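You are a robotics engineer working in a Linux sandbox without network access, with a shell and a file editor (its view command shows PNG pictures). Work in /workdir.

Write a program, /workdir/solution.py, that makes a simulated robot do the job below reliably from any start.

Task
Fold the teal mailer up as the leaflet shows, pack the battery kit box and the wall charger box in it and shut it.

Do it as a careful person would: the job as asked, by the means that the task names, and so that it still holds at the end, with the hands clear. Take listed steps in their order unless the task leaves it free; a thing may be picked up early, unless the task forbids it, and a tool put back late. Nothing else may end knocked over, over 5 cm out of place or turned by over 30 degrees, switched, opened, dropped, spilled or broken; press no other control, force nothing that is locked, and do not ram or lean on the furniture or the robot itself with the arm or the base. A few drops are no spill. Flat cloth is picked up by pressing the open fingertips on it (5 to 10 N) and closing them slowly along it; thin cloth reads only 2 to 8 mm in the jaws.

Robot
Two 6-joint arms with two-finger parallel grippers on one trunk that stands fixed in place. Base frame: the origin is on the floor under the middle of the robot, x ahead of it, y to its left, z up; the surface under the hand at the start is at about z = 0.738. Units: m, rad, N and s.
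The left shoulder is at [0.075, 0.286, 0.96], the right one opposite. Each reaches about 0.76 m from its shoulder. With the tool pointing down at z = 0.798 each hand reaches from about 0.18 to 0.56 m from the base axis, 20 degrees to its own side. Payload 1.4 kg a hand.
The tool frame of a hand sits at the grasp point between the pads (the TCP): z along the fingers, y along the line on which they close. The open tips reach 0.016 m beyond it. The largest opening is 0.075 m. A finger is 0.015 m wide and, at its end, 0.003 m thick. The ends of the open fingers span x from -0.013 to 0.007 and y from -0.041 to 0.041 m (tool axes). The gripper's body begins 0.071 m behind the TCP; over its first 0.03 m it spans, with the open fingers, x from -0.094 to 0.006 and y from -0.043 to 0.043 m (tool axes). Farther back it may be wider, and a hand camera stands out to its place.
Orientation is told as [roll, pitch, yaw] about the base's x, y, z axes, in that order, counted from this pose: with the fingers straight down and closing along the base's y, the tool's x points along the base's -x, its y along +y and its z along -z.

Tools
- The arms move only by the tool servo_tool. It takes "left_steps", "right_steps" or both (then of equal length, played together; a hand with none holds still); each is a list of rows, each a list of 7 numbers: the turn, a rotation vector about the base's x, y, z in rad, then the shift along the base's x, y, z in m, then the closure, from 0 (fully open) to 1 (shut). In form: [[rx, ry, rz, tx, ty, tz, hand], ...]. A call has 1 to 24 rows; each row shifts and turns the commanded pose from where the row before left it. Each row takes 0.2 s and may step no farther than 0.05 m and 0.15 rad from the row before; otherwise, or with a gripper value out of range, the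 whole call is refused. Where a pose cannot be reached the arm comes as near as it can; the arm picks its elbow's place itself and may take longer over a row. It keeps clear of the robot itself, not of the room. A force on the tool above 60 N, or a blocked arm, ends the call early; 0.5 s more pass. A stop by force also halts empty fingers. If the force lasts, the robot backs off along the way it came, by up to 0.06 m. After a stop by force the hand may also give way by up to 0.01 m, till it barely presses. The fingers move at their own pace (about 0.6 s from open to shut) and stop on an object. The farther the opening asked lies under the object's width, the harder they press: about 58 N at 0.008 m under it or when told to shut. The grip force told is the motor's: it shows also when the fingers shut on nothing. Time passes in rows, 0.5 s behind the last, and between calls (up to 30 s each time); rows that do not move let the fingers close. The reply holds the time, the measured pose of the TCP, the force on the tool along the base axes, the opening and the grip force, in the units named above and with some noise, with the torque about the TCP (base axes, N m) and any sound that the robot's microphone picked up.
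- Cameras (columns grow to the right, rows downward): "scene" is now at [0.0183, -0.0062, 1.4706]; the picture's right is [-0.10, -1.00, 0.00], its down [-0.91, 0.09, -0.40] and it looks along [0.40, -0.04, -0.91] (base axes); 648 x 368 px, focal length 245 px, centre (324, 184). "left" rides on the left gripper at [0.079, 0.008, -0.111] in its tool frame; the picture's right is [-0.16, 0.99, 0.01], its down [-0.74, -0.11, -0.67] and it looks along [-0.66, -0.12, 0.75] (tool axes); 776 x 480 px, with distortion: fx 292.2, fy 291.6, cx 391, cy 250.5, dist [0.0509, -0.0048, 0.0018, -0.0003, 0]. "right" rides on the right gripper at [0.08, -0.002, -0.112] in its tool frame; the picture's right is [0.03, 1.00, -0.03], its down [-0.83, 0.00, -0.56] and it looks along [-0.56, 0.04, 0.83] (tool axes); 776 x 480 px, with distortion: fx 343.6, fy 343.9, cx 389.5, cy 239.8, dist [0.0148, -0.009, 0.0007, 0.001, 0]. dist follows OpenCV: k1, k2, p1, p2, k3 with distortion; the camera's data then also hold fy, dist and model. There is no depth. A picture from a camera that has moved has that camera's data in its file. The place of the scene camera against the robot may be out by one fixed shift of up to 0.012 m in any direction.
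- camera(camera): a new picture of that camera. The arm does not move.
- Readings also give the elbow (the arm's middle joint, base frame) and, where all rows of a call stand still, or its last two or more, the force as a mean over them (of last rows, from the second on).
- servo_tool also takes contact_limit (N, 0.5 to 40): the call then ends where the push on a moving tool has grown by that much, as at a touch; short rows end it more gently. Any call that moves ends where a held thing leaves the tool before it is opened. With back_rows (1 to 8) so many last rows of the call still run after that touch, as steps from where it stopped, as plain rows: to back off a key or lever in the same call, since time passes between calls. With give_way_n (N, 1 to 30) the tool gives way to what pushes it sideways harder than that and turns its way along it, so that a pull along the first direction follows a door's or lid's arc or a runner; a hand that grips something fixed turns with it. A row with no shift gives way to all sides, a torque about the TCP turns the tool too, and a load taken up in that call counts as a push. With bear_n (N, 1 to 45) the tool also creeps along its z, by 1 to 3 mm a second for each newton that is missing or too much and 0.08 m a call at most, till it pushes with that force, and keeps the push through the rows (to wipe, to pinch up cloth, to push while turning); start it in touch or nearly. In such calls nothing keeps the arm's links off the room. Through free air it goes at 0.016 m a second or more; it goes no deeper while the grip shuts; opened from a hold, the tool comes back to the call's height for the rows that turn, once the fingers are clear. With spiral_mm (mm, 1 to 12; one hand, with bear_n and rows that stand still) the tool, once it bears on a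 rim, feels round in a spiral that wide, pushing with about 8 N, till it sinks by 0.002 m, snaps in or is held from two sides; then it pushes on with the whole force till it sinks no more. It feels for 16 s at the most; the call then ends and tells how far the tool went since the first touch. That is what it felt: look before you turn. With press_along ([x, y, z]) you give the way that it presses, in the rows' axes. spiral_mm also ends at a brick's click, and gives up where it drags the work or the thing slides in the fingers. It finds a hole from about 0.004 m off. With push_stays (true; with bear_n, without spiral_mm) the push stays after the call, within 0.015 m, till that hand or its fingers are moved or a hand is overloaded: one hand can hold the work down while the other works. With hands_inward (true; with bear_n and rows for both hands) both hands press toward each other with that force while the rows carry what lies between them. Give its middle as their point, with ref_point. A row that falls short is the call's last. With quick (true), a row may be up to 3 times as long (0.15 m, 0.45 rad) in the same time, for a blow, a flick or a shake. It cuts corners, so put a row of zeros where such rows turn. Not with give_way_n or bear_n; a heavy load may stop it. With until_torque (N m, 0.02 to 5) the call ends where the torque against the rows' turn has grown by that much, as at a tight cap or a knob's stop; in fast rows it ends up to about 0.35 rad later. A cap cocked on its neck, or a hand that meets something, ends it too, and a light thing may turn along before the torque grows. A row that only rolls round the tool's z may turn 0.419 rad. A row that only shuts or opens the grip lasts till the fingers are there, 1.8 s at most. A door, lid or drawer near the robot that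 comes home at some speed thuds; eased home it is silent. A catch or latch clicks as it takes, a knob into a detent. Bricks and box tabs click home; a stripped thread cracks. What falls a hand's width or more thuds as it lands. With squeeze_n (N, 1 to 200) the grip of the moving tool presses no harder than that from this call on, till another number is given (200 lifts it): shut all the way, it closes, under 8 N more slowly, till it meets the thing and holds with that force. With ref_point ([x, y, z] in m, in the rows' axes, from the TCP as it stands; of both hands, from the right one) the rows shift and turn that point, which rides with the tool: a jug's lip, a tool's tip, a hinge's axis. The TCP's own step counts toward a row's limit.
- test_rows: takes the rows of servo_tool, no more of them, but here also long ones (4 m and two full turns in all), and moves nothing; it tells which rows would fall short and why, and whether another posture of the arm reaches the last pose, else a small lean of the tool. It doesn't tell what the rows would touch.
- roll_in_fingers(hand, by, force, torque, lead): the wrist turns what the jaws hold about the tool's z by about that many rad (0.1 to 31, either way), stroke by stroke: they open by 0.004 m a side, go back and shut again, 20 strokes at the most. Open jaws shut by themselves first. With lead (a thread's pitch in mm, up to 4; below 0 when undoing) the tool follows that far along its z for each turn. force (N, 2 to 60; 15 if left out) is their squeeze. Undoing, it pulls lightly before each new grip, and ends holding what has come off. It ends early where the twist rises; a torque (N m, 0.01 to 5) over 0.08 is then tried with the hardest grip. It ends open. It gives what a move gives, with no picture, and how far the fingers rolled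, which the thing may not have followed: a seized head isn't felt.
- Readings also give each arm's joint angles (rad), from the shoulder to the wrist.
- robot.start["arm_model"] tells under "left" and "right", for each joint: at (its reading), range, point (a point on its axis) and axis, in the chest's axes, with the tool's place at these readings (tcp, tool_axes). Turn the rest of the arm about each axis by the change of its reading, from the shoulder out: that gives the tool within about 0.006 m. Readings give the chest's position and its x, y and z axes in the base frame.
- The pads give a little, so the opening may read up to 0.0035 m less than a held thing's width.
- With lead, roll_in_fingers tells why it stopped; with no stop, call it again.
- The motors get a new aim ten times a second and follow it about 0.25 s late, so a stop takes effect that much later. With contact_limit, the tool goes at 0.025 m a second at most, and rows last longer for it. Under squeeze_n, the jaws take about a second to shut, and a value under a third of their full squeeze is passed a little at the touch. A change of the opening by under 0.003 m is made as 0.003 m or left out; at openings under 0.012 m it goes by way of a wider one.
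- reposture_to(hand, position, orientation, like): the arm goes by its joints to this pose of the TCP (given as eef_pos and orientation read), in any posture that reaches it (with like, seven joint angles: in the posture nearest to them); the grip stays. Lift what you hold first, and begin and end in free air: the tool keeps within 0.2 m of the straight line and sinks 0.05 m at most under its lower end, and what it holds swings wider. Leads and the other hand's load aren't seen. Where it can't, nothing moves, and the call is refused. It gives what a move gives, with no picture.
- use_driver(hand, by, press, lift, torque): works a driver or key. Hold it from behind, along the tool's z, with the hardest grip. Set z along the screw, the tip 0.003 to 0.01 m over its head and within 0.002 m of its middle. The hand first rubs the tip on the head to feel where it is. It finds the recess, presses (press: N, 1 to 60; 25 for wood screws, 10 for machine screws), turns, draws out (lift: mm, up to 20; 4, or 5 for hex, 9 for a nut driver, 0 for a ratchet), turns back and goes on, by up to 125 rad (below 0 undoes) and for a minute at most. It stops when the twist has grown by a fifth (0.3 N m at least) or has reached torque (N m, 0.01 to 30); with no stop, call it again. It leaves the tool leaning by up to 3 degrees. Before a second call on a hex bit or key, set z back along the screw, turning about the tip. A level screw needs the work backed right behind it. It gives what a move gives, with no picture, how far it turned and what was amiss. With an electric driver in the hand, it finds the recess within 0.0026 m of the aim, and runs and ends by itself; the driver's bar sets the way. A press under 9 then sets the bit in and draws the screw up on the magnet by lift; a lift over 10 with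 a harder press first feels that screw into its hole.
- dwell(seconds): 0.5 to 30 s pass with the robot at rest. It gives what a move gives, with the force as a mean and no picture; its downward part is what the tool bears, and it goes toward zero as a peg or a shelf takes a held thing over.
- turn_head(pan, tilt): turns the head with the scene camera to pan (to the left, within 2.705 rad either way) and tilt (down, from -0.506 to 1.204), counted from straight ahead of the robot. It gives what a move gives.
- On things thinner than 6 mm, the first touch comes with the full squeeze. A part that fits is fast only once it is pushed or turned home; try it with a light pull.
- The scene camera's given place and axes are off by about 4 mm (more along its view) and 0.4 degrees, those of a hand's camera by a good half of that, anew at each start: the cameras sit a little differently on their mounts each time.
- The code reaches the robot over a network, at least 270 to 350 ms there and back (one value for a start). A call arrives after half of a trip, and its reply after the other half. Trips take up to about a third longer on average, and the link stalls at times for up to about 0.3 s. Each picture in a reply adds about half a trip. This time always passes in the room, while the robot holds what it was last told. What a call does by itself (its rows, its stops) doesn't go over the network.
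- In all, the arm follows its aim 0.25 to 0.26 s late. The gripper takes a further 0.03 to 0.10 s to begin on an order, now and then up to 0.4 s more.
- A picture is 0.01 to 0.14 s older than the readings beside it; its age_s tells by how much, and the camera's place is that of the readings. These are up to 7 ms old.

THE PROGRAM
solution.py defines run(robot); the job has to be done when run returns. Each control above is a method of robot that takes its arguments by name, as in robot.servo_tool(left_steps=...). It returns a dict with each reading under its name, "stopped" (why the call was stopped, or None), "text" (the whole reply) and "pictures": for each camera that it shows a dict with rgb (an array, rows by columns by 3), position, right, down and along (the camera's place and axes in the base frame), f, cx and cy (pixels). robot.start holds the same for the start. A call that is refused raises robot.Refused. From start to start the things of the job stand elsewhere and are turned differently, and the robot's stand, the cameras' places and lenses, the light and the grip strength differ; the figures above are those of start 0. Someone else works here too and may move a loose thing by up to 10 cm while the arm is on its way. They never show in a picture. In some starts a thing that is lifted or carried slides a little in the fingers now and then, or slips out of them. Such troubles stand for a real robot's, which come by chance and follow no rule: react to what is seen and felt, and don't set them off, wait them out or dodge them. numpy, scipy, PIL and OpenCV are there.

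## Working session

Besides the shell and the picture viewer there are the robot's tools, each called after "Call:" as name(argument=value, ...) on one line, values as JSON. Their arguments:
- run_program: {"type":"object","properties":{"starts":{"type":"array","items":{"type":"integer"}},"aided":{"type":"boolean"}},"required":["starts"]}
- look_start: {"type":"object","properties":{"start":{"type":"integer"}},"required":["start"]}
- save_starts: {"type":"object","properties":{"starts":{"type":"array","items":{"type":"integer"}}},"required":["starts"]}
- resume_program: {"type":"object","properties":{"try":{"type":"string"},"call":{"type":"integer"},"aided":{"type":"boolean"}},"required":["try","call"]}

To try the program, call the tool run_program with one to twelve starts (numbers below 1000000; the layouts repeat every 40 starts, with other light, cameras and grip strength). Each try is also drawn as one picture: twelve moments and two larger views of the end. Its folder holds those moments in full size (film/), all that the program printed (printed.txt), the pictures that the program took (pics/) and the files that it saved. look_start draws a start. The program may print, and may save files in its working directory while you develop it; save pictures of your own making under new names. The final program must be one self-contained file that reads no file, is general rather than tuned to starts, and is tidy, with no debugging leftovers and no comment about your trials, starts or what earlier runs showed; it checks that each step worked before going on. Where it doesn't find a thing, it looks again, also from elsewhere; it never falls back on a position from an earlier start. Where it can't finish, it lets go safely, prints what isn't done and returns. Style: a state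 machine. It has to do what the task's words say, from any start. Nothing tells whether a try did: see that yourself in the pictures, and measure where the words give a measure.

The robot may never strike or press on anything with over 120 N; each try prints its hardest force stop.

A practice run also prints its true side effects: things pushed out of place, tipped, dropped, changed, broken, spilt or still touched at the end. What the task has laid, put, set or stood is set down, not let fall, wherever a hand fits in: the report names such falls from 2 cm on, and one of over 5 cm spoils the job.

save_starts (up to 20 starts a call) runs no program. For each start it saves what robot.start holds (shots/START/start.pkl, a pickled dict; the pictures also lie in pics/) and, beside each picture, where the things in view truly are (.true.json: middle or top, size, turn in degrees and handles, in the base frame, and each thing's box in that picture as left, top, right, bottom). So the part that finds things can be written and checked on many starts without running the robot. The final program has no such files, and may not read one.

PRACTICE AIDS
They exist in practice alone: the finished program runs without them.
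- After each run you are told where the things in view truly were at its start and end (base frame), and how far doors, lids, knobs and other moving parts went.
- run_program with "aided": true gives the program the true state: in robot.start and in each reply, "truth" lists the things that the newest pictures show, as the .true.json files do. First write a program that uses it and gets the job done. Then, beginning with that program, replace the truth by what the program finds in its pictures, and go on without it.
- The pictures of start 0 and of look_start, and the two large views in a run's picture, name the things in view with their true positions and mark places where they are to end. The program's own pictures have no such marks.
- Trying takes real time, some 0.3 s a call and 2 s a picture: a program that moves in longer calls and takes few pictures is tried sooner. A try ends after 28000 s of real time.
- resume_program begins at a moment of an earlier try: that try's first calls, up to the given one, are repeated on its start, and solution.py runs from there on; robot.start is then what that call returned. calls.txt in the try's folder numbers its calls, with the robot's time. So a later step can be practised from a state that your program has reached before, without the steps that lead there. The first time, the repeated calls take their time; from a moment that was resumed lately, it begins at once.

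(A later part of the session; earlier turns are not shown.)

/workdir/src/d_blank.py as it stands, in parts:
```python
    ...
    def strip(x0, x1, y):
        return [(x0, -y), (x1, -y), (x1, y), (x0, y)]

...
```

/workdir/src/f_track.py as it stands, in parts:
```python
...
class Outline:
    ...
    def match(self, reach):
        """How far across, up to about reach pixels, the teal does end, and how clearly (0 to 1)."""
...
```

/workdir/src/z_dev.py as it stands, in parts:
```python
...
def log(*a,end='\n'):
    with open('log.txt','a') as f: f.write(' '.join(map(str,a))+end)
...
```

```bash
cd /workdir && cat > sx.py <<'E'
import sys,glob,re
AB={'crease_back_ear':'cbe','twist_front_ear':'tfe','crease_back':'cb','crease_front':'cf','lift_side':'ls','fold_side':'FS','raise_front':'rf','raise_back':'rb','lift_front':'lf','twist_wing':'tw','twist_flap':'tf','lead_wings':'lw','tuck_flap':'TUCK','stand_back':'sb','stand_front':'sf','draw_carton':'dc','lean_lid':'ll'}
for d in sorted(glob.glob('runs/%s*/log.txt'%sys.argv[1])):
    out=[]; last=''
    for l in open(d):
        w=l.split()
        if len(w)>2 and w[1]=='PLAN':
            big=re.findall(r'[RMTDOB](?:[7-9]|\d\d+)@\d+',l); out.append((w[0]+':' if big or w[2] in('fold_side','lead_wings','lift_front') else '')+AB.get(w[2],w[2])+'.'+w[3][0]+('('+','.join(big)+')' if big else ''))
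        elif l.startswith('In state'): out.append('!!['+re.sub(r'stopped in row \d+ |the |\(the readings.*|\(hand on.*','',l[9:].strip())[:60]+']')
        elif 'heard' in l: out.append('*'+l.split('heard: ')[1].strip().replace('click, click','cc')[:20])
        elif 'out of reach' in l:
            if out[-1:]!=['OOR']: out.append('OOR')
        elif l.startswith(('Not done','END','Traceback')) or 'Error' in l: out.append(l.strip()[:60])
        elif len(w)>1 and w[1]=='saw':
            last=' '.join(x for x in w[2:-1] if not re.match('[lr][TI]=',x))
            bad=[x for x in w if (m:=re.match(r'(\w+)=(-?\d+)\((-?\d+)\)',x)) and abs(int(m[2])-int(m[3]))>14 and m[1][1:] not in('T','I')]
            if bad and '?'+','.join(bad) not in out[-3:]: out.append('?'+','.join(bad))
    print(d.split('/')[1][4:],' '.join(out),'|',last[:60])
E
python3 sx.py 135
```

```text
start43 drag.l drag.l 124:lf.l lift_ear.r 161:lf.r rf.r drag.l rb.r cb.r cf.r cbe.l tfe.l cbe.r tfe.r ls.l ls.r sb.r 400:FS.l *cc !![sides: (left hand): force on tool passed its limit at 66 N ] 433:FS.r *cc tw.l tw.r tf.r 561:lw.l TUCK.r END done 606 real 1764 cpu 203 | 0.79 lid=93 flap=95(89)
start46 drag.l 136:lf.l rf.l drag.r rb.r cb.r cf.r cbe.l tfe.l cbe.r tfe.r ls.l ls.r sb.r 353:FS.l *cc !![sides: (left hand): force on tool passed its limit at 61 N ] ll.r 399:FS.r !![sides: finger has slipped off card] 423:FS.r !![sides: finger has slipped off card] 445:FS.r *cc drag.l tw.l tw.r tf.r 596:lw.l TUCK.r END done 643 real 1854 cpu 198 | 0.80 lid=93 flap=95(89)
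start47 drag.l drag.l 133:lf.l rf.r drag.r rb.r cb.r cb.r cf.r drag.l cf.r !![walls: an arm finds no free way] drag.l cbe.l tfe.l cbe.r tfe.r ls.l ls.r sb.l 411:FS.l *cc ll.r ls.r 465:FS.r !![sides: finger has slipped off card] 491:FS.r !![sides: finger has slipped off card] 518:FS.r !![sides: finger has slipped off card] drag.l 554:FS.r !![sides: finger has slipped off card] 581:FS.r !![sides: finger has slipped off card] END clear 605 real 1669 cpu 229 | 0.72
start53 !![clear: battery kit box has been moved] !![clear: battery kit box has been moved] !![clear: battery kit box has been moved] !![clear: battery kit box has been moved] !![clear: battery kit box has been moved] !![clear: battery kit box has been moved] END clear 158 real 274 cpu 41 | 0.96
start59 91:look_at.r(R10@0) 95:drag.l(R7@13) drag.l 133:lf.r !![walls: finger has slipped off card] drag.l drag.l lift_ear.r drag.l drag.l 241:lf.r drag.l rf.r drag.r !![place: fingers have caught something] hold_base.l rb.r drag.r cb.r cb.r cf.r cbe.l tfe.l cbe.r tfe.r ls.l ls.r ls.r sb.l 531:FS.l *cc ll.r 574:FS.r *cc tw.l tw.r tf.r 709:lw.l TUCK.r END done 759 real 2021 cpu 213 | 0.77 lid=95(91) flap=95(89) rW=95(89)
start60 drag.l 145:lf.l rf.r drag.r drag.l rb.l cb.r cb.r cf.r cbe.l tfe.l cbe.r tfe.r ls.l ls.r sb.r 398:FS.l(M7@23) !![sides: finger has slipped off card] drag.l 442:FS.l *cc ll.r 481:FS.r !![sides: finger has slipped off card] drag.l 522:FS.r !![sides: finger has slipped off card] 547:FS.r(R31@0,T10@2) !![sides: there is no room for a motion] drag.l 571:FS.r(R23@0,T10@2) !![sides: there is no room for a motion] drag.l 629:FS.r(R18@2,T9@2) !![sides: there is no room for a motion] END clear 639 real 1757 cpu 252 | 0.71
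start66 !![clear: wall charger box has been moved] drag.l drag.l 143:lf.r drag.l drag.l lift_ear.r drag.l 233:lf.r rf.r drag.r rb.l cb.r cb.r cf.r cf.r cf.l cf.l cf.r cf.r Not done: crease front did not work, so the mailer is not fo END done 424 real 1009 cpu 130 | 0.87 F=59
start79 drag.l 145:lf.l rf.l drag.r rb.r drag.r cb.r cb.r cf.r cbe.l tfe.l cbe.r tfe.r ls.l ls.r sb.l 387:FS.l *cc ll.r 426:FS.r !![sides: finger has slipped off card] 453:FS.r *cc drag.l tw.l tw.r tf.r 599:lw.l TUCK.r END done 646 real 1796 cpu 177 | 0.79 lid=94 flap=95(89)
```

```bash
cd /workdir && wc -l src/*.py && python3 sx.py 135
```

```text
    95 src/a_math.py
   272 src/b_arm.py
    76 src/c_vision.py
   163 src/d_blank.py
   262 src/e_rig.py
   150 src/f_track.py
    73 src/f_ucarton.py
    61 src/f_vtable.py
   181 src/g_plan.py
   513 src/h_folds.py
   134 src/i_room.py
   643 src/m_job.py
   109 src/z_dev.py
  2732 total
start43 drag.l drag.l 124:lf.l lift_ear.r 161:lf.r rf.r drag.l rb.r cb.r cf.r cbe.l tfe.l cbe.r tfe.r ls.l ls.r sb.r 400:FS.l *cc !![sides: (left hand): force on tool passed its limit at 66 N ] 433:FS.r *cc tw.l tw.r tf.r 561:lw.l TUCK.r END done 606 real 1764 cpu 203 | 0.79 lid=93 flap=95(89)
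start46 drag.l 136:lf.l rf.l drag.r rb.r cb.r cf.r cbe.l tfe.l cbe.r tfe.r ls.l ls.r sb.r 353:FS.l *cc !![sides: (left hand): force on tool passed its limit at 61 N ] ll.r 399:FS.r !![sides: finger has slipped off card] 423:FS.r !![sides: finger has slipped off card] 445:FS.r *cc drag.l tw.l tw.r tf.r 596:lw.l TUCK.r END done 643 real 1854 cpu 198 | 0.80 lid=93 flap=95(89)
start47 drag.l drag.l 133:lf.l rf.r drag.r rb.r cb.r cb.r cf.r drag.l cf.r !![walls: an arm finds no free way] drag.l cbe.l tfe.l cbe.r tfe.r ls.l ls.r sb.l 411:FS.l *cc ll.r ls.r 465:FS.r !![sides: finger has slipped off card] 491:FS.r !![sides: finger has slipped off card] 518:FS.r !![sides: finger has slipped off card] drag.l 554:FS.r !![sides: finger has slipped off card] 581:FS.r !![sides: finger has slipped off card] END clear 605 real 1669 cpu 229 | 0.72
start53 !![clear: battery kit box has been moved] !![clear: battery kit box has been moved] !![clear: battery kit box has been moved] !![clear: battery kit box has been moved] !![clear: battery kit box has been moved] !![clear: battery kit box has been moved] END clear 158 real 274 cpu 41 | 0.96
start59 91:look_at.r(R10@0) 95:drag.l(R7@13) drag.l 133:lf.r !![walls: finger has slipped off card] drag.l drag.l lift_ear.r drag.l drag.l 241:lf.r drag.l rf.r drag.r !![place: fingers have caught something] hold_base.l rb.r drag.r cb.r cb.r cf.r cbe.l tfe.l cbe.r tfe.r ls.l ls.r ls.r sb.l 531:FS.l *cc ll.r 574:FS.r *cc tw.l tw.r tf.r 709:lw.l TUCK.r END done 759 real 2021 cpu 213 | 0.77 lid=95(91) flap=95(89) rW=95(89)
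start60 drag.l 145:lf.l rf.r drag.r drag.l rb.l cb.r cb.r cf.r cbe.l tfe.l cbe.r tfe.r ls.l ls.r sb.r 398:FS.l(M7@23) !![sides: finger has slipped off card] drag.l 442:FS.l *cc ll.r 481:FS.r !![sides: finger has slipped off card] drag.l 522:FS.r !![sides: finger has slipped off card] 547:FS.r(R31@0,T10@2) !![sides: there is no room for a motion] drag.l 571:FS.r(R23@0,T10@2) !![sides: there is no room for a motion] drag.l 629:FS.r(R18@2,T9@2) !![sides: there is no room for a motion] END clear 639 real 1757 cpu 252 | 0.71
start66 !![clear: wall charger box has been moved] drag.l drag.l 143:lf.r drag.l drag.l lift_ear.r drag.l 233:lf.r rf.r drag.r rb.l cb.r cb.r cf.r cf.r cf.l cf.l cf.r cf.r Not done: crease front did not work, so the mailer is not fo END done 424 real 1009 cpu 130 | 0.87 F=59
start79 drag.l 145:lf.l rf.l drag.r rb.r drag.r cb.r cb.r cf.r cbe.l tfe.l cbe.r tfe.r ls.l ls.r sb.l 387:FS.l *cc ll.r 426:FS.r !![sides: finger has slipped off card] 453:FS.r *cc drag.l tw.l tw.r tf.r 599:lw.l TUCK.r END done 646 real 1796 cpu 177 | 0.79 lid=94 flap=95(89)
```

```bash
cd /workdir && cat src/m_job.py
```

```text
# ---------------------------------------------------------------- looking and handling

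TABLE_ABOUT = 0.738


class Cramped(Trouble):
    """There is no room for a motion."""


class Moved(Trouble):
    """A thing no longer lies where it was seen."""


def hidden_creases(m):
    """The creases that can hardly be seen under a side wall that is rolled over, or that the latched sides hold fast."""
    fast = ["front", "back", "left outer", "right outer"] if all(map(m.latched, HANDS)) else []
    return fast + [name for side in HANDS if m.angles[side + " outer"] > 30 for name in side_parts(side)[1 if m.rolled(side) else 3:]]


def doubts(m, changed=()):
    """How far the mailer may be off from what is known of it."""
    fast = [name for side in HANDS if m.latched(side) for name in (side + " outer", "front", "back")]
    creases = [0.5 if name in hidden_creases(m) else 12 if name in changed else 1.5 if name in fast else 6 if m.angles[name] > 6 else 2
               for name in NAMES[1:]]
    return spread(0.008, 0.05, creases, tilt=0.1 if 3 < m.angles["back"] < 35 else 0.002)


def track_mailer(views, states):
    """Fit the mailer to pictures after a step that was to lead it through these states, and may have stopped short."""
    changed = [name for name in NAMES[1:] if np.ptp([state.angles[name] for state in states]) > 4]

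    def best(guesses, *others):
        return max([*others, *(Sighting(views, guess, doubts(guess, changed)) for guess in guesses)], key=lambda s: s.score)

    def differ(a, b):
        return np.abs(a.stack - b.stack)[:, :3, :3].max() > 0.25 or np.abs(a.place - b.place)[:3, 3].max() > 0.015

    guesses = []
    for state in states[::-1]:
        rocked = [state.lying(), state.lying(state.angles["back"])] if 3 < state.angles["back"] < 70 else [state]
        guesses += [guess for guess in rocked if all(differ(guess, other) for other in guesses)]
    seen = best(guesses)
    for share, turn in ((0.5, 45), (0.35, 180)):
        if seen.share() < share:
            seen = best([search_mailer(views[-1], guess, turn) for guess in {states[0], states[-1]}], seen)
    for crease in NAMES[1:]:
        shares = [seen.share(name, unseen=crease not in changed) for name in NAMES if crease in (name, PANELS[name].parent)]
        if min(shares) < 0.4 and crease not in hidden_creases(seen.mailer):
            angle = seen.best_angle(crease)
            if abs(angle - seen.mailer.angles[crease]) > 7:
                seen = best([seen.mailer.bent({crease: angle})], seen)
    return best([seen.mailer])


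def pairs(m, motion, hold, hands=HANDS):
    return [{hand: partial(motion, m.lying()), OTHER[hand]: partial(hold, m)} for hand in hands]


def parts(paths, first, last):
    return {path.hand: path.stops[first:last] for path in paths}


class Worker:
    """Keeps track of the mailer and the boxes, and carries motions out."""

    def __init__(self, robot):
        self.rig = Rig(robot)
        self.arms = self.rig.arms
        self.planner = Planner(self.arms)
        self.things = self.planner.things
        self.mailer = None
        self.table = None
        self.calibrated_at = None
        self.handling = None
        self.holder = None
        self.passed = []
        self.clicked = set()
        self.filled = False
        self.leeway = 0.005

    @property
    def cartons(self):
        return [self.things[name] for name in CARTONS if name in self.things]

    def best_fit(self, choices, tries):
        """Paths for the choice of motions that fits the room best, and their lack of room."""
        fits = []
        for scatter in (0, 0.5, 0.7, 0.7)[:tries]:
            for motions in choices:
                fits.append(self.planner.fit(motions, scatter))
            paths, lack, _ = min(fits, key=lambda fit: fit[2])
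            if lack < 0.004:
                break
        return paths, lack

    def plan(self, *choices, limit=0.016, tries=4):
        paths, lack = self.best_fit(choices, tries)
        if lack > limit:
            raise Cramped("there is no room for a motion")
        return paths

    def travel(self, goals, openings=None):
        """Bring the arms to these joint angles and openings, one after the other."""
        openings = dict.fromkeys(HANDS, 0.0) | (openings or {})

        def go(hand, q):
            arm = self.arms[hand]
            if np.allclose(q, arm.goal_q, atol=1e-3) and arm.opening == openings[hand]:
                return True
            room = self.planner.lacks(self.planner.bodies(hand, arm.goal_q, openings[hand]), self.mailer).max() < 0.002
            for opening in dict.fromkeys([openings[hand]] * int(room) + [arm.opening]):
                route = self.planner.route(hand, q, opening, self.mailer)
                if route:
                    self.rig.open_to(hand, opening)
                    if not opening and not arm.cargo and arm.width > 0.0012:
                        raise Trouble("the fingers have caught something")
                    self.rig.swing({hand: route})
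                    self.rig.open_to(hand, openings[hand])
                    return True
            return False

        waiting = [hand for hand, q in goals.items() if not go(hand, q)]
        if waiting and (waiting[1:] or len(goals) == 1) and not np.any(self.arms[OTHER[waiting[0]]].push):
            go(OTHER[waiting[0]], self.arms[OTHER[waiting[0]]].rest)
        if not all(go(hand, goals[hand]) for hand in waiting):
            raise Trouble("an arm finds no free way")

    def approach(self, paths):
        self.travel({path.hand: path.joints[0] for path in paths}, {path.hand: path.stops[0].opening for path in paths})

    def follow(self, path, first=1, last=None, holder=None):
        """Go along a part of a path; the holding hand braces against the push."""
        stops = path.stops[first:last]
        cuts = [0] + [k + 1 for k, stop in enumerate(stops[:-1]) if stop.exact or stop.then] + [len(stops)]
        for a, b in zip(cuts, cuts[1:]):
            moves, end = {path.hand: stops[a:b]}, stops[b - 1]
            if holder:
                held = holder.stops[-1]
                moves[holder.hand] = [replace(held, force=held.force - np.multiply(stop.force, [0.5, 0.5, 0]))
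                                      for stop in stops[a:b]]
            self.passed += [stop.mailer for stop in stops[a:b]]
            self.rig.move(moves)
            if end.then:
                getattr(self.rig, end.then)(path.hand, end)
            elif end.exact and np.any(end.force):
                self.rig.press_on(path.hand)
            elif end.exact:
                self.rig.arrive(path.hand)

    def hold(self, holder):
        self.approach([holder])
        self.check_stayed()
        self.follow(holder)
        self.holder = holder.hand

    def let_go(self, holder):
        self.holder = None
        self.rig.move({holder.hand: holder.stops[-2::-1]})

    def withdraw(self):
        """Let go and draw each hand back along its fingers, as far as there is room."""
        holder, self.holder = self.holder, None
        for hand in sorted(HANDS, key=lambda hand: hand == holder):
            self.rig.relax(None if hand == holder else holder)
            arm = self.arms[hand]
            ways = 0.3 * EZ - 0.8 * arm.goal[:3, 2], EZ + 0.1 * EX
            for back, way in product((0.11, 0.08, 0.05, 0.025), ways) if arm.tip[2, 3] < self.planner.table + 0.25 else ():
                stop = Stop(pose(back * way) @ arm.goal, arm.opening)
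                q, miss = arm.solve(stop.pose, arm.goal_q)
                bodies = self.planner.bodies(hand, q, arm.opening)
                if max(miss - 0.01, 0.015 - deck_gap(bodies[1]), self.planner.lack_between(bodies, self.planner.bodies(OTHER[hand]))) < 0.005:
                    self.rig.move({hand: [stop]})
                    break

    def find_blank(self):
        """Find the flat blank from the head; the level that it lies on tells how the head's camera sits."""
        for pan in (0.1, 0.5, -0.3):
            self.rig.call("turn_head", pan=pan, tilt=1.05)
            view = self.rig.look("scene")
            view.cov = np.diag(np.repeat([0.002, 0.007], 3) ** 2)
            seen = Sighting([view], search_mailer(view, Mailer(pose([0.4, 0.1, TABLE_ABOUT]))), spread(0.01, 0.05, 0.1, 0.01))
            seen = Sighting([view], seen.mailer.lying(), spread(0.005, 0.02, 0.1, 0.01))
            if seen.share() > 0.55:
                self.rig.scene_fix = self.rig.scene_fix @ inv(view.pose) @ seen.cameras[0]
                view.pose = seen.cameras[0]
                self.mailer = Mailer(seen.mailer.lying().place)
                self.planner.table = self.mailer.place[2, 3] - HALF_CARD
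                return view
        raise Trouble("the flat mailer is not to be seen")

    def calibrate(self):
        """Learn each arm's errors from how the flat blank looks in its camera."""
        for hand, arm in self.arms.items():
            for figures in SURVEY:
                paths, lack, _ = self.planner.fit({hand: partial(survey, self.mailer, *figures)})
                if lack > 0.005:
                    continue
                self.approach(paths)
                seen = Sighting([self.rig.look(hand)], self.mailer, spread(1e-5, 1e-5, 0.01, 1e-5, 1e-5))
                if seen.counts[0] > 50 and seen.share() > 0.55:
                    arm.calibrate(seen.cameras[0], seen.cov[-6:, -6:])
            self.travel({hand: arm.rest})
            if len(arm.sightings) < 4:
                raise Trouble("a hand's camera does not find the mailer")
        self.calibrated_at = self.mailer.place

    def spot_cartons(self, views, sought=None):
        """Note where the boxes lie; gives the names of those that no view shows.

        Unless a box is sought, it only counts if it is seen clearly and near to where it was."""
        missing = []
        for name in CARTONS:
            known = name != sought and self.things.get(name)
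            found = [(misfit, carton) for view in views for misfit, carton in search_carton(view, name, self.mailer, self.planner.table)
                     if not known or (misfit < 0.25 and np.linalg.norm(gap(known.place, carton.place)[0]) < 0.16)]
            if found:
                self.things[name] = min(found, key=lambda pair: pair[0])[1]
            else:
                missing.append(name)
        return missing

    def seek(self, name):
        """Look for a box with the hands' cameras, first where it was last seen."""
        spots = [self.things[name].place[:2, 3]] if name in self.things else []
        for x, y in spots + [(x, y) for y in (-0.15, -0.4, 0.1, 0.4) for x in (0.35, 0.55)]:
            hand = "right" if y < 0.15 else "left"
            with suppress(Trouble):
                self.approach(self.plan({hand: partial(look_at, self.mailer, np.array([x, y, self.planner.table]), 330, 70)}))
                if name not in self.spot_cartons([self.rig.look("scene"), self.rig.look(hand)], name):
                    self.handling = None
                    return
        raise Trouble(f"the {name} is not to be found")

    def see(self):
        """See how the mailer and the boxes are now."""
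        views = [self.rig.look(name) for name in (*HANDS, "scene")]
        seen = track_mailer(views, [*self.passed, self.mailer])
        if seen.share() < 0.35:
            raise Trouble("the mailer does not look as it should")
        m = seen.mailer.lying(seen.mailer.tilt * (seen.mailer.tilt > 2))
        for side in filter(m.rolled, HANDS):
            m = m.bent(dict(zip(side_parts(side), [90] * 5 if side in self.clicked else [88, 50, 105, 90, 90])))
        self.clicked = set(filter(m.latched, HANDS))
        if len(self.clicked) == 2:
            m = m.bent({"front": 90, "back": 90})
        self.mailer = Mailer(pose((self.planner.table + HALF_CARD - m.hinge[2]) * EZ) @ m.place, m.angles)
        if not self.filled:
            self.spot_cartons(views[::-1])

    def observe(self, expected=None):
        """Step back and look."""
        self.passed.insert(0, self.mailer)
        self.mailer = expected or self.mailer
        self.approach(self.plan({hand: partial(watch, self.mailer) for hand in HANDS}, limit=0.05))
        for hand in HANDS:
            self.rig.fix_aim(hand)
        self.see()
        self.passed = []

    def check_stayed(self):
        """Make sure that nobody has moved the mailer while the arms were on their way."""
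        seen = Sighting([self.rig.look("scene")], self.mailer, doubts(self.mailer))
        shift, turn = gap(self.mailer.place, seen.mailer.place)
        if len(seen.fits) > 25 and (seen.share() < 0.35 or max(np.linalg.norm(shift), abs(turn[2]) / 8) > self.leeway):
            self.leeway += 0.003
            raise Moved("the mailer has been moved")

    def begin(self, *choices):
        paths = self.plan(*choices)
        self.approach(paths[::-1])
        self.check_stayed()
        return paths

    def fold(self, motion, hold, hands=HANDS):
        """One of these hands makes the motion while the other holds the mailer."""
        work, holder = self.plan(*pairs(self.mailer, motion, hold, hands))
        self.hold(holder)
        self.mailer = holder.stops[-1].mailer
        self.approach([work])
        self.rig.clicks, held = 0, sum(stop.held for stop in work.stops)
        try:
            self.follow(work, last=held, holder=holder)
        finally:
            if motion is fold_side:
                self.passed.append(self.mailer.bent(dict(zip(side_parts(work.hand), SPRUNG_SIDE))))
                self.clicked |= {work.hand} if self.rig.clicks else set()
            if motion is tuck_flap:
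                self.passed.append(self.mailer.bent(MISSED_TUCK))
        self.let_go(holder)
        if work.stops[held:]:
            self.follow(work, held)
        self.observe(work.stops[-1].mailer)

    def flatten(self):
        """Tip the mailer back onto its base."""
        holder, = self.plan(*({hand: partial(hold_base, self.mailer)} for hand in HANDS))
        self.hold(holder)
        self.let_go(holder)
        self.observe(self.mailer.lying())

    def slide_mailer(self, spot):
        m = self.mailer.lying()
        move = spot - spot_of(m)
        way = sliding_way(m, self.table, spot_of(m) + move / max(1, abs(move[2]) / (50 * DEG)))
        if m.angles["lid"] > 25 and self.filled:
            holds = [dict.fromkeys(HANDS, hold_rim)]
        elif any(map(m.latched, HANDS)):
            holds = [{hand: hold_wall} for hand in filter(m.latched, HANDS)]
        elif m.angles["front"] > 25:
            holds = [{hand: hold_front} for hand in HANDS]
        else:
            holds = [dict.fromkeys(HANDS, partial(hold_corner, diagonal)) for diagonal in (1, -1)]
        paths = self.begin(*({hand: partial(drag, hold, way) for hand, hold in choice.items()} for choice in holds))
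        self.passed += way
        self.rig.move(parts(paths, 1, 2))
        self.rig.settle([path.hand for path in paths], 0.002, 2)
< truncated lines 319-327 >
...self.things[name]
            path, = self.plan({hand: partial(motion, guess)}, tries=1)
            self.approach([path])
            found, misfit = fit_carton(self.rig.look(hand), guess, self.mailer)
            if misfit > 0.3:
                break
            self.things[name] = found = found.facing(guess.heading)
            if np.linalg.norm((spot_of(found) - spot_of(guess))[:2]) < 0.012 and np.cos(found.heading - guess.heading) > 0.98:
                return self.plan({hand: partial(motion, found)}, tries=1)[0]
        raise Moved(f"the {name} has been moved")

    def fits(self, hand, carton, goal, packing):
        return self.planner.fit({hand: partial(shift_carton, self.mailer, goal, packing, carton)})[1] < 0.006

    def grips(self, hand, carton, packing=False):
        """The box, turned each way that the hand can take it."""
        away = unit(carton.place[:2, 3] - SHOULDER[hand])
        return [end for end in map(carton.facing, (carton.heading, carton.heading + np.pi))
                if end.place[:2, 0] @ away > -0.3 and self.fits(hand, end, end.place, packing)]

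    def beside(self, carton):
        return taken(self.mailer, [other for other in self.cartons if other is not carton])

    def carry(self, name, goals_for):
        """Carry a box to the first that suits of a hand's goals; a box that can't be gripped is drawn nearer instead."""
        carton, gripped = self.things[name], False
        distance = {hand: np.linalg.norm(carton.place[:2, 3] - SHOULDER[hand]) for hand in HANDS}
        for hand in sorted(HANDS, key=lambda hand: distance[hand] + 0.1 * SIDE[hand]):
            if stretch(hand, spot_of(carton)[None])[0] > 0.11:
                continue
            self.travel({OTHER[hand]: self.arms[OTHER[hand]].rest})
            ends = self.grips(hand, carton)
            gripped |= bool(ends)
            for goal in goals_for(hand) if ends else ():
                packing = self.mailer.contains(goal[:3, 3])
                for end in ends:
                    if self.fits(hand, end, goal, packing):
                        self.handling, self.things[name] = name, end
                        self.move_carton(hand, name, partial(shift_carton, self.mailer, goal, packing))
                        return self.seek(name)
        hand = min(HANDS, key=distance.get)
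        if gripped and distance[hand] < 0.45:
            raise Cramped(f"the {name} can't be carried to its place")
        self.travel({OTHER[hand]: self.arms[OTHER[hand]].rest})
        motion, goal = draw_carton, nearer_spot(carton, hand, self.table, self.beside(carton))
        if carton.place[0, 3] < 0.26:
            motion, goal = nudge_carton, pose((0.28 - carton.place[0, 3]) * EX) @ carton.place
        self.handling = name
        self.follow(self.reach_carton(hand, name, partial(motion, self.mailer, goal)))
        self.things[name] = replace(carton, place=goal)
        return self.seek(name)

    def move_carton(self, hand, name, motion):
        rig, arm = self.rig, self.arms[hand]
        path = self.reach_carton(hand, name, motion)
        over, _, around, above, there = path.stops
        self.follow(path, last=3)
        rig.open_to(hand, 0, squeeze_n=7)
        carton = self.things[name]
        if abs(arm.width - carton.size[1]) > 0.008:
            raise Trouble(f"the fingers have missed the {name}")
        arm.cargo = replace(self.things.pop(name), place=inv(around.pose) @ carton.place)
        try:
            rig.move({hand: [replace(over, opening=0)]})
            self.travel({hand: path.joints[3]})
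            rig.settle([hand])
            self.check_stayed()
        except Trouble:
            if abs(arm.width - carton.size[1]) < 0.008:
                self.travel({hand: path.joints[0]})
                self.set_down(hand, around, over)
            raise
        else:
            self.set_down(hand, there, above)
        finally:
            if arm.cargo:
                self.things[name], arm.cargo = replace(carton, place=pose([*arm.tip[:2, 3], self.table.z])), None

    def set_down(self, hand, there, above):
        rig, arm = self.rig, self.arms[hand]
        rig.move({hand: [there.shifted(0.012 * EZ, opening=0, exact=False)]})
        rig.settle([hand])
        rig.move({hand: [there.shifted(-0.001 * EZ, opening=0, speed=0.03)]})
        carton, arm.cargo = arm.cargo, None
        self.things[carton.name] = replace(carton, place=there.pose @ carton.place)
        rig.open_to(hand, there.opening, squeeze_n=200)
        rig.move({hand: [above]})


# ---------------------------------------------------------------- the job

class Stuck(Exception):
    """A step has been tried too often."""


class Job(Worker):
    """A state machine. Each state checks its step against what was last seen and names the next state;
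    after anything is done to the mailer, the checks begin again from the first."""

    def __init__(self, robot):
        super().__init__(robot)
        self.tries = Counter()
        self.state = "survey"

    def count(self, step, most=6):
        self.tries[step] += 1
        if self.tries[step] > most:
            raise Stuck(f"{step} did not work")

    def attempt(self, motion, hold, side=None):
        self.count(f"{side or ''} {motion.__name__}".strip().replace("_", " "))
        with self.needing_room():
            self.fold(motion, hold, [side] if side else HANDS)
        return "clear"

    @contextmanager
    def needing_room(self):
        """A step that finds no room gets the mailer moved elsewhere."""
        self.tries["sliding the mailer"] = 0
        try:
            yield
        except Cramped:
            self.shun_spot(10)
            raise

    def shun_spot(self, weight):
        self.table.snags[self.mailer.flat][tuple(spot_of(self.mailer))] += weight

    def choose_spot(self):
        """The best spot for the mailer; while it is flat, the first folds are planned there beforehand."""
        m, snags = self.mailer.lying(), self.table.snags[True]
        while (spot := tuple(best_spot(m, self.table))) not in snags and m.flat and len(snags) < 20:
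            boxes, there = {name: self.things.pop(name) for name in CARTONS}, Mailer(m.place).at(*spot)
            lack = max(self.best_fit(choices, 1)[1] for choices in (pairs(there, lift_front, hold_back_middle),
                                                                    pairs(there.tipped(8), raise_front, hold_back)))
            snags[spot] = np.clip((lack - 0.005) / 0.002, 0, 4) ** 2
            self.things.update(boxes)
        return np.array(spot)

    def packing_goals(self, carton, side, hand):
        """The box's place in the mailer or, if the hand can't take it at the slant for that, places where it can."""
        if self.grips(hand, carton, True):
            return [self.mailer.place @ pose([0.002, side * (0.06 - carton.size[1] / 2), HALF_CARD])]
        spots = parking_spots(carton, hand, self.table, taken(self.mailer, []) - 0.08, self.beside(carton))
        return (spot for spot in spots if self.grips(hand, replace(carton, place=spot), True))

    def survey(self):
        self.count("finding the things")
        self.rig.swing({hand: [arm.rest] for hand, arm in self.arms.items()})
        view = self.find_blank()
        missing = self.spot_cartons([view])
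        self.calibrate()
        for name in missing:
            self.seek(name)
        self.table = self.things["surroundings"] = Table(view, self.mailer, self.cartons)
        return "clear"

    def clear(self):
        """Put the boxes out of the way of the folding."""
        if all(map(self.mailer.latched, HANDS)):
            return "finish" if self.mailer.closed else "place"
        zone = working_zone(self.mailer, self.table, self.choose_spot())
        for carton in sorted(self.cartons, key=lambda carton: carton.place[0, 3]):
            spots = partial(parking_spots, carton, table=self.table, zone=zone, others=self.beside(carton))
            now, best = crowding(carton, [spot_of(carton), spot_of(replace(carton, place=spots("right")[0]))], zone)
            step = f"moving the {carton.name} aside"
            if now > best + (0.04 if self.tries[step] else 0.005) and self.tries[step] < 6:
                self.count(step)
                self.carry(carton.name, spots)
                return "clear"
        return "place"

    def place(self):
        """Slide the mailer to where both hands can work on it."""
        m = self.mailer.lying()
        spot = self.choose_spot()
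        now, best = awkwardness(m, self.table, np.array([spot_of(m), spot]))
        slides, off = self.tries["sliding the mailer"], np.linalg.norm((spot - spot_of(m)) * [1, 0.6, 0.15])
        fragile = self.mailer.tilt > 10 or (self.filled and m.angles["lid"] > 25 and not self.tries["tuck flap"])
        if now > best + 2 + slides ** 2 and off > 0.008 + 0.003 * slides and slides < 5 and not fragile:
            self.count("sliding the mailer")
            self.slide_mailer(spot)
            return "clear"
        if max(m.angles.values()) < 4 and np.linalg.norm(gap(self.calibrated_at, m.place)[0]) > 0.08:
            self.travel({hand: arm.rest for hand, arm in self.arms.items()})
            self.mailer = Mailer(m.place)
            self.calibrate()
        return "walls"

    def walls(self):
        angles = self.mailer.angles
        if angles["back"] < 3 and angles["front"] < 25:
            side = "left" if self.mailer.heading < 0 else "right"
            bent = [side for side in (side, OTHER[side]) if angles[side + " front ear"] > 6]
            if not bent and 2 * self.tries["lift front"] > self.tries[side + " lift ear"]:
                return self.attempt(lift_ear, hold_inside, side)
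            return self.attempt(lift_front, hold_back_middle, *bent[:1])
        if self.mailer.flat:
            self.attempt(raise_front, hold_back)
            # A lid that has not come up was caught under the leaflet's edge.
            self.table.margin += 0.012 * (self.mailer.angles["back"] < 12 and self.mailer.angles["front"] > 25)
            return "clear"
        if self.mailer.tilt > 4:
            self.count("laying the base flat")
            self.flatten()
            return "clear"
        if angles["back"] < 35:
            return self.attempt(raise_back, hold_base)
        for wall, motion, hold in (("back", crease_back, hold_side), ("front", crease_front, hold_outer)):
            if angles[wall] < 86 - 4 * self.tries["crease " + wall] and max(angles[f"{side} {wall} ear"] for side in HANDS) < 45:
                return self.attempt(motion, hold)
        return "ears"

    def ears(self):
        for side in HANDS:
            for ear, motion in ((" back ear", crease_back_ear), (" front ear", twist_front_ear)):
                if self.mailer.angles[side + ear] < 66 and self.mailer.angles[side + " outer"] < 20:
                    return self.attempt(motion, hold_side, side)
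        return "sides"

    def sides(self):
        m = self.mailer
        tries = {side: self.tries[side + " fold side"] for side in HANDS if not m.latched(side)}
        if len(tries) == 1 and m.angles["lid"] > 3 + 2 * sum(self.tries[side + " lean lid"] for side in HANDS):
            return self.attempt(lean_lid, hold_wall, *tries)
        for side in tries:
            outer, top, inner = (m.angles[name] for name in side_parts(side)[:3])
            edge = m.point(side + " inner", 0, SIDE[side] * 250)[2] - m.place[2, 3]
            if edge < 0.015 + 0.003 * (tries[side] - self.tries[side + " lift side"] // 2) and outer < 30:
                return self.attempt(lift_side, hold_inside, side)
            if outer < 32 and top + inner > 60:
                return self.attempt(pull_side, hold_inside, side)
        for side in tries:
            for wall, motion in (("front", stand_front), ("back", stand_back)):
                if len(tries) == 2 and m.angles[wall] < 80 and self.tries["stand " + wall] <= tries[side]:
                    return self.attempt(motion, hold_inside)
            return self.attempt(fold_side, hold_inside, side)
        return "flaps" if self.filled else "pack"

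    def pack(self):
        m = self.mailer
        near, far = sorted(self.cartons, key=lambda carton: np.linalg.norm(gap(carton.place, m.place)[0]))
        for carton, other in ((near, far), (far, near)):
            if not m.contains(carton.points(FLANKS)):
                self.count(f"packing the {carton.name}", 8)
                mine, others = (apply(inv(m.place), box.place[:3, 3])[1] for box in (carton, other))
                side = np.sign(mine * (not m.contains(other.place[:3, 3])) - others)
                with self.needing_room():
                    self.carry(carton.name, partial(self.packing_goals, carton, side))
                return "clear"
        self.filled = True
        for carton in self.cartons:
            del self.things[carton.name]
        return "flaps"

    def flaps(self):
        angles = self.mailer.angles
        if angles["lid"] < 25:
            for side in HANDS:
                if angles[side + " wing"] < 38:
                    return self.attempt(twist_wing, hold_wall, side)
            if angles["flap"] < 36:
                return self.attempt(twist_flap, hold_wall)
        return "shut"

    def shut(self):
        m = self.mailer
        if m.angles["lid"] < 25:
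            self.count("leading the wings in")
            paths = self.begin({hand: partial(lead_wings, m) for hand in HANDS})
            self.passed += [stop.mailer for stop in paths[0].stops]
            self.rig.move(parts(paths, 1, 2))
            self.rig.settle(HANDS)
            self.rig.move(parts(paths, 2, None))
            self.observe(paths[0].stops[-1].mailer.bent({"lid": 45}))
            return "clear"
        return self.attempt(lift_lid if m.angles["lid"] > 58 and m.angles["flap"] < 80 else tuck_flap, hold_rim)

    def recover(self):
        """Let go, step back and look again."""
        self.count("recovering", 24)
        self.withdraw()
        if not self.table:
            return "survey"
        with suppress(Trouble):
            self.see()
        self.observe()
        if self.handling:
            self.seek(self.handling)
        return "clear"

    def finish(self):
        self.travel({hand: arm.rest for hand, arm in self.arms.items()})
        return "done"

    def give_up(self):
        with suppress(Trouble):
            self.withdraw()
            if self.mailer:
                self.finish()
        return "done"

    def step(self):
        try:
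            self.state = getattr(self, self.state)()
        except Stuck as why:
            print(f"Not done: {why}, so the mailer is not folded, packed and shut.")
            self.state = "give_up"
        except Trouble as why:
            print(f"In state {self.state}: {why}")
            self.state = "recover"


def run(robot):
    job = Job(robot)
    while job.state != "done":
        job.step()
```

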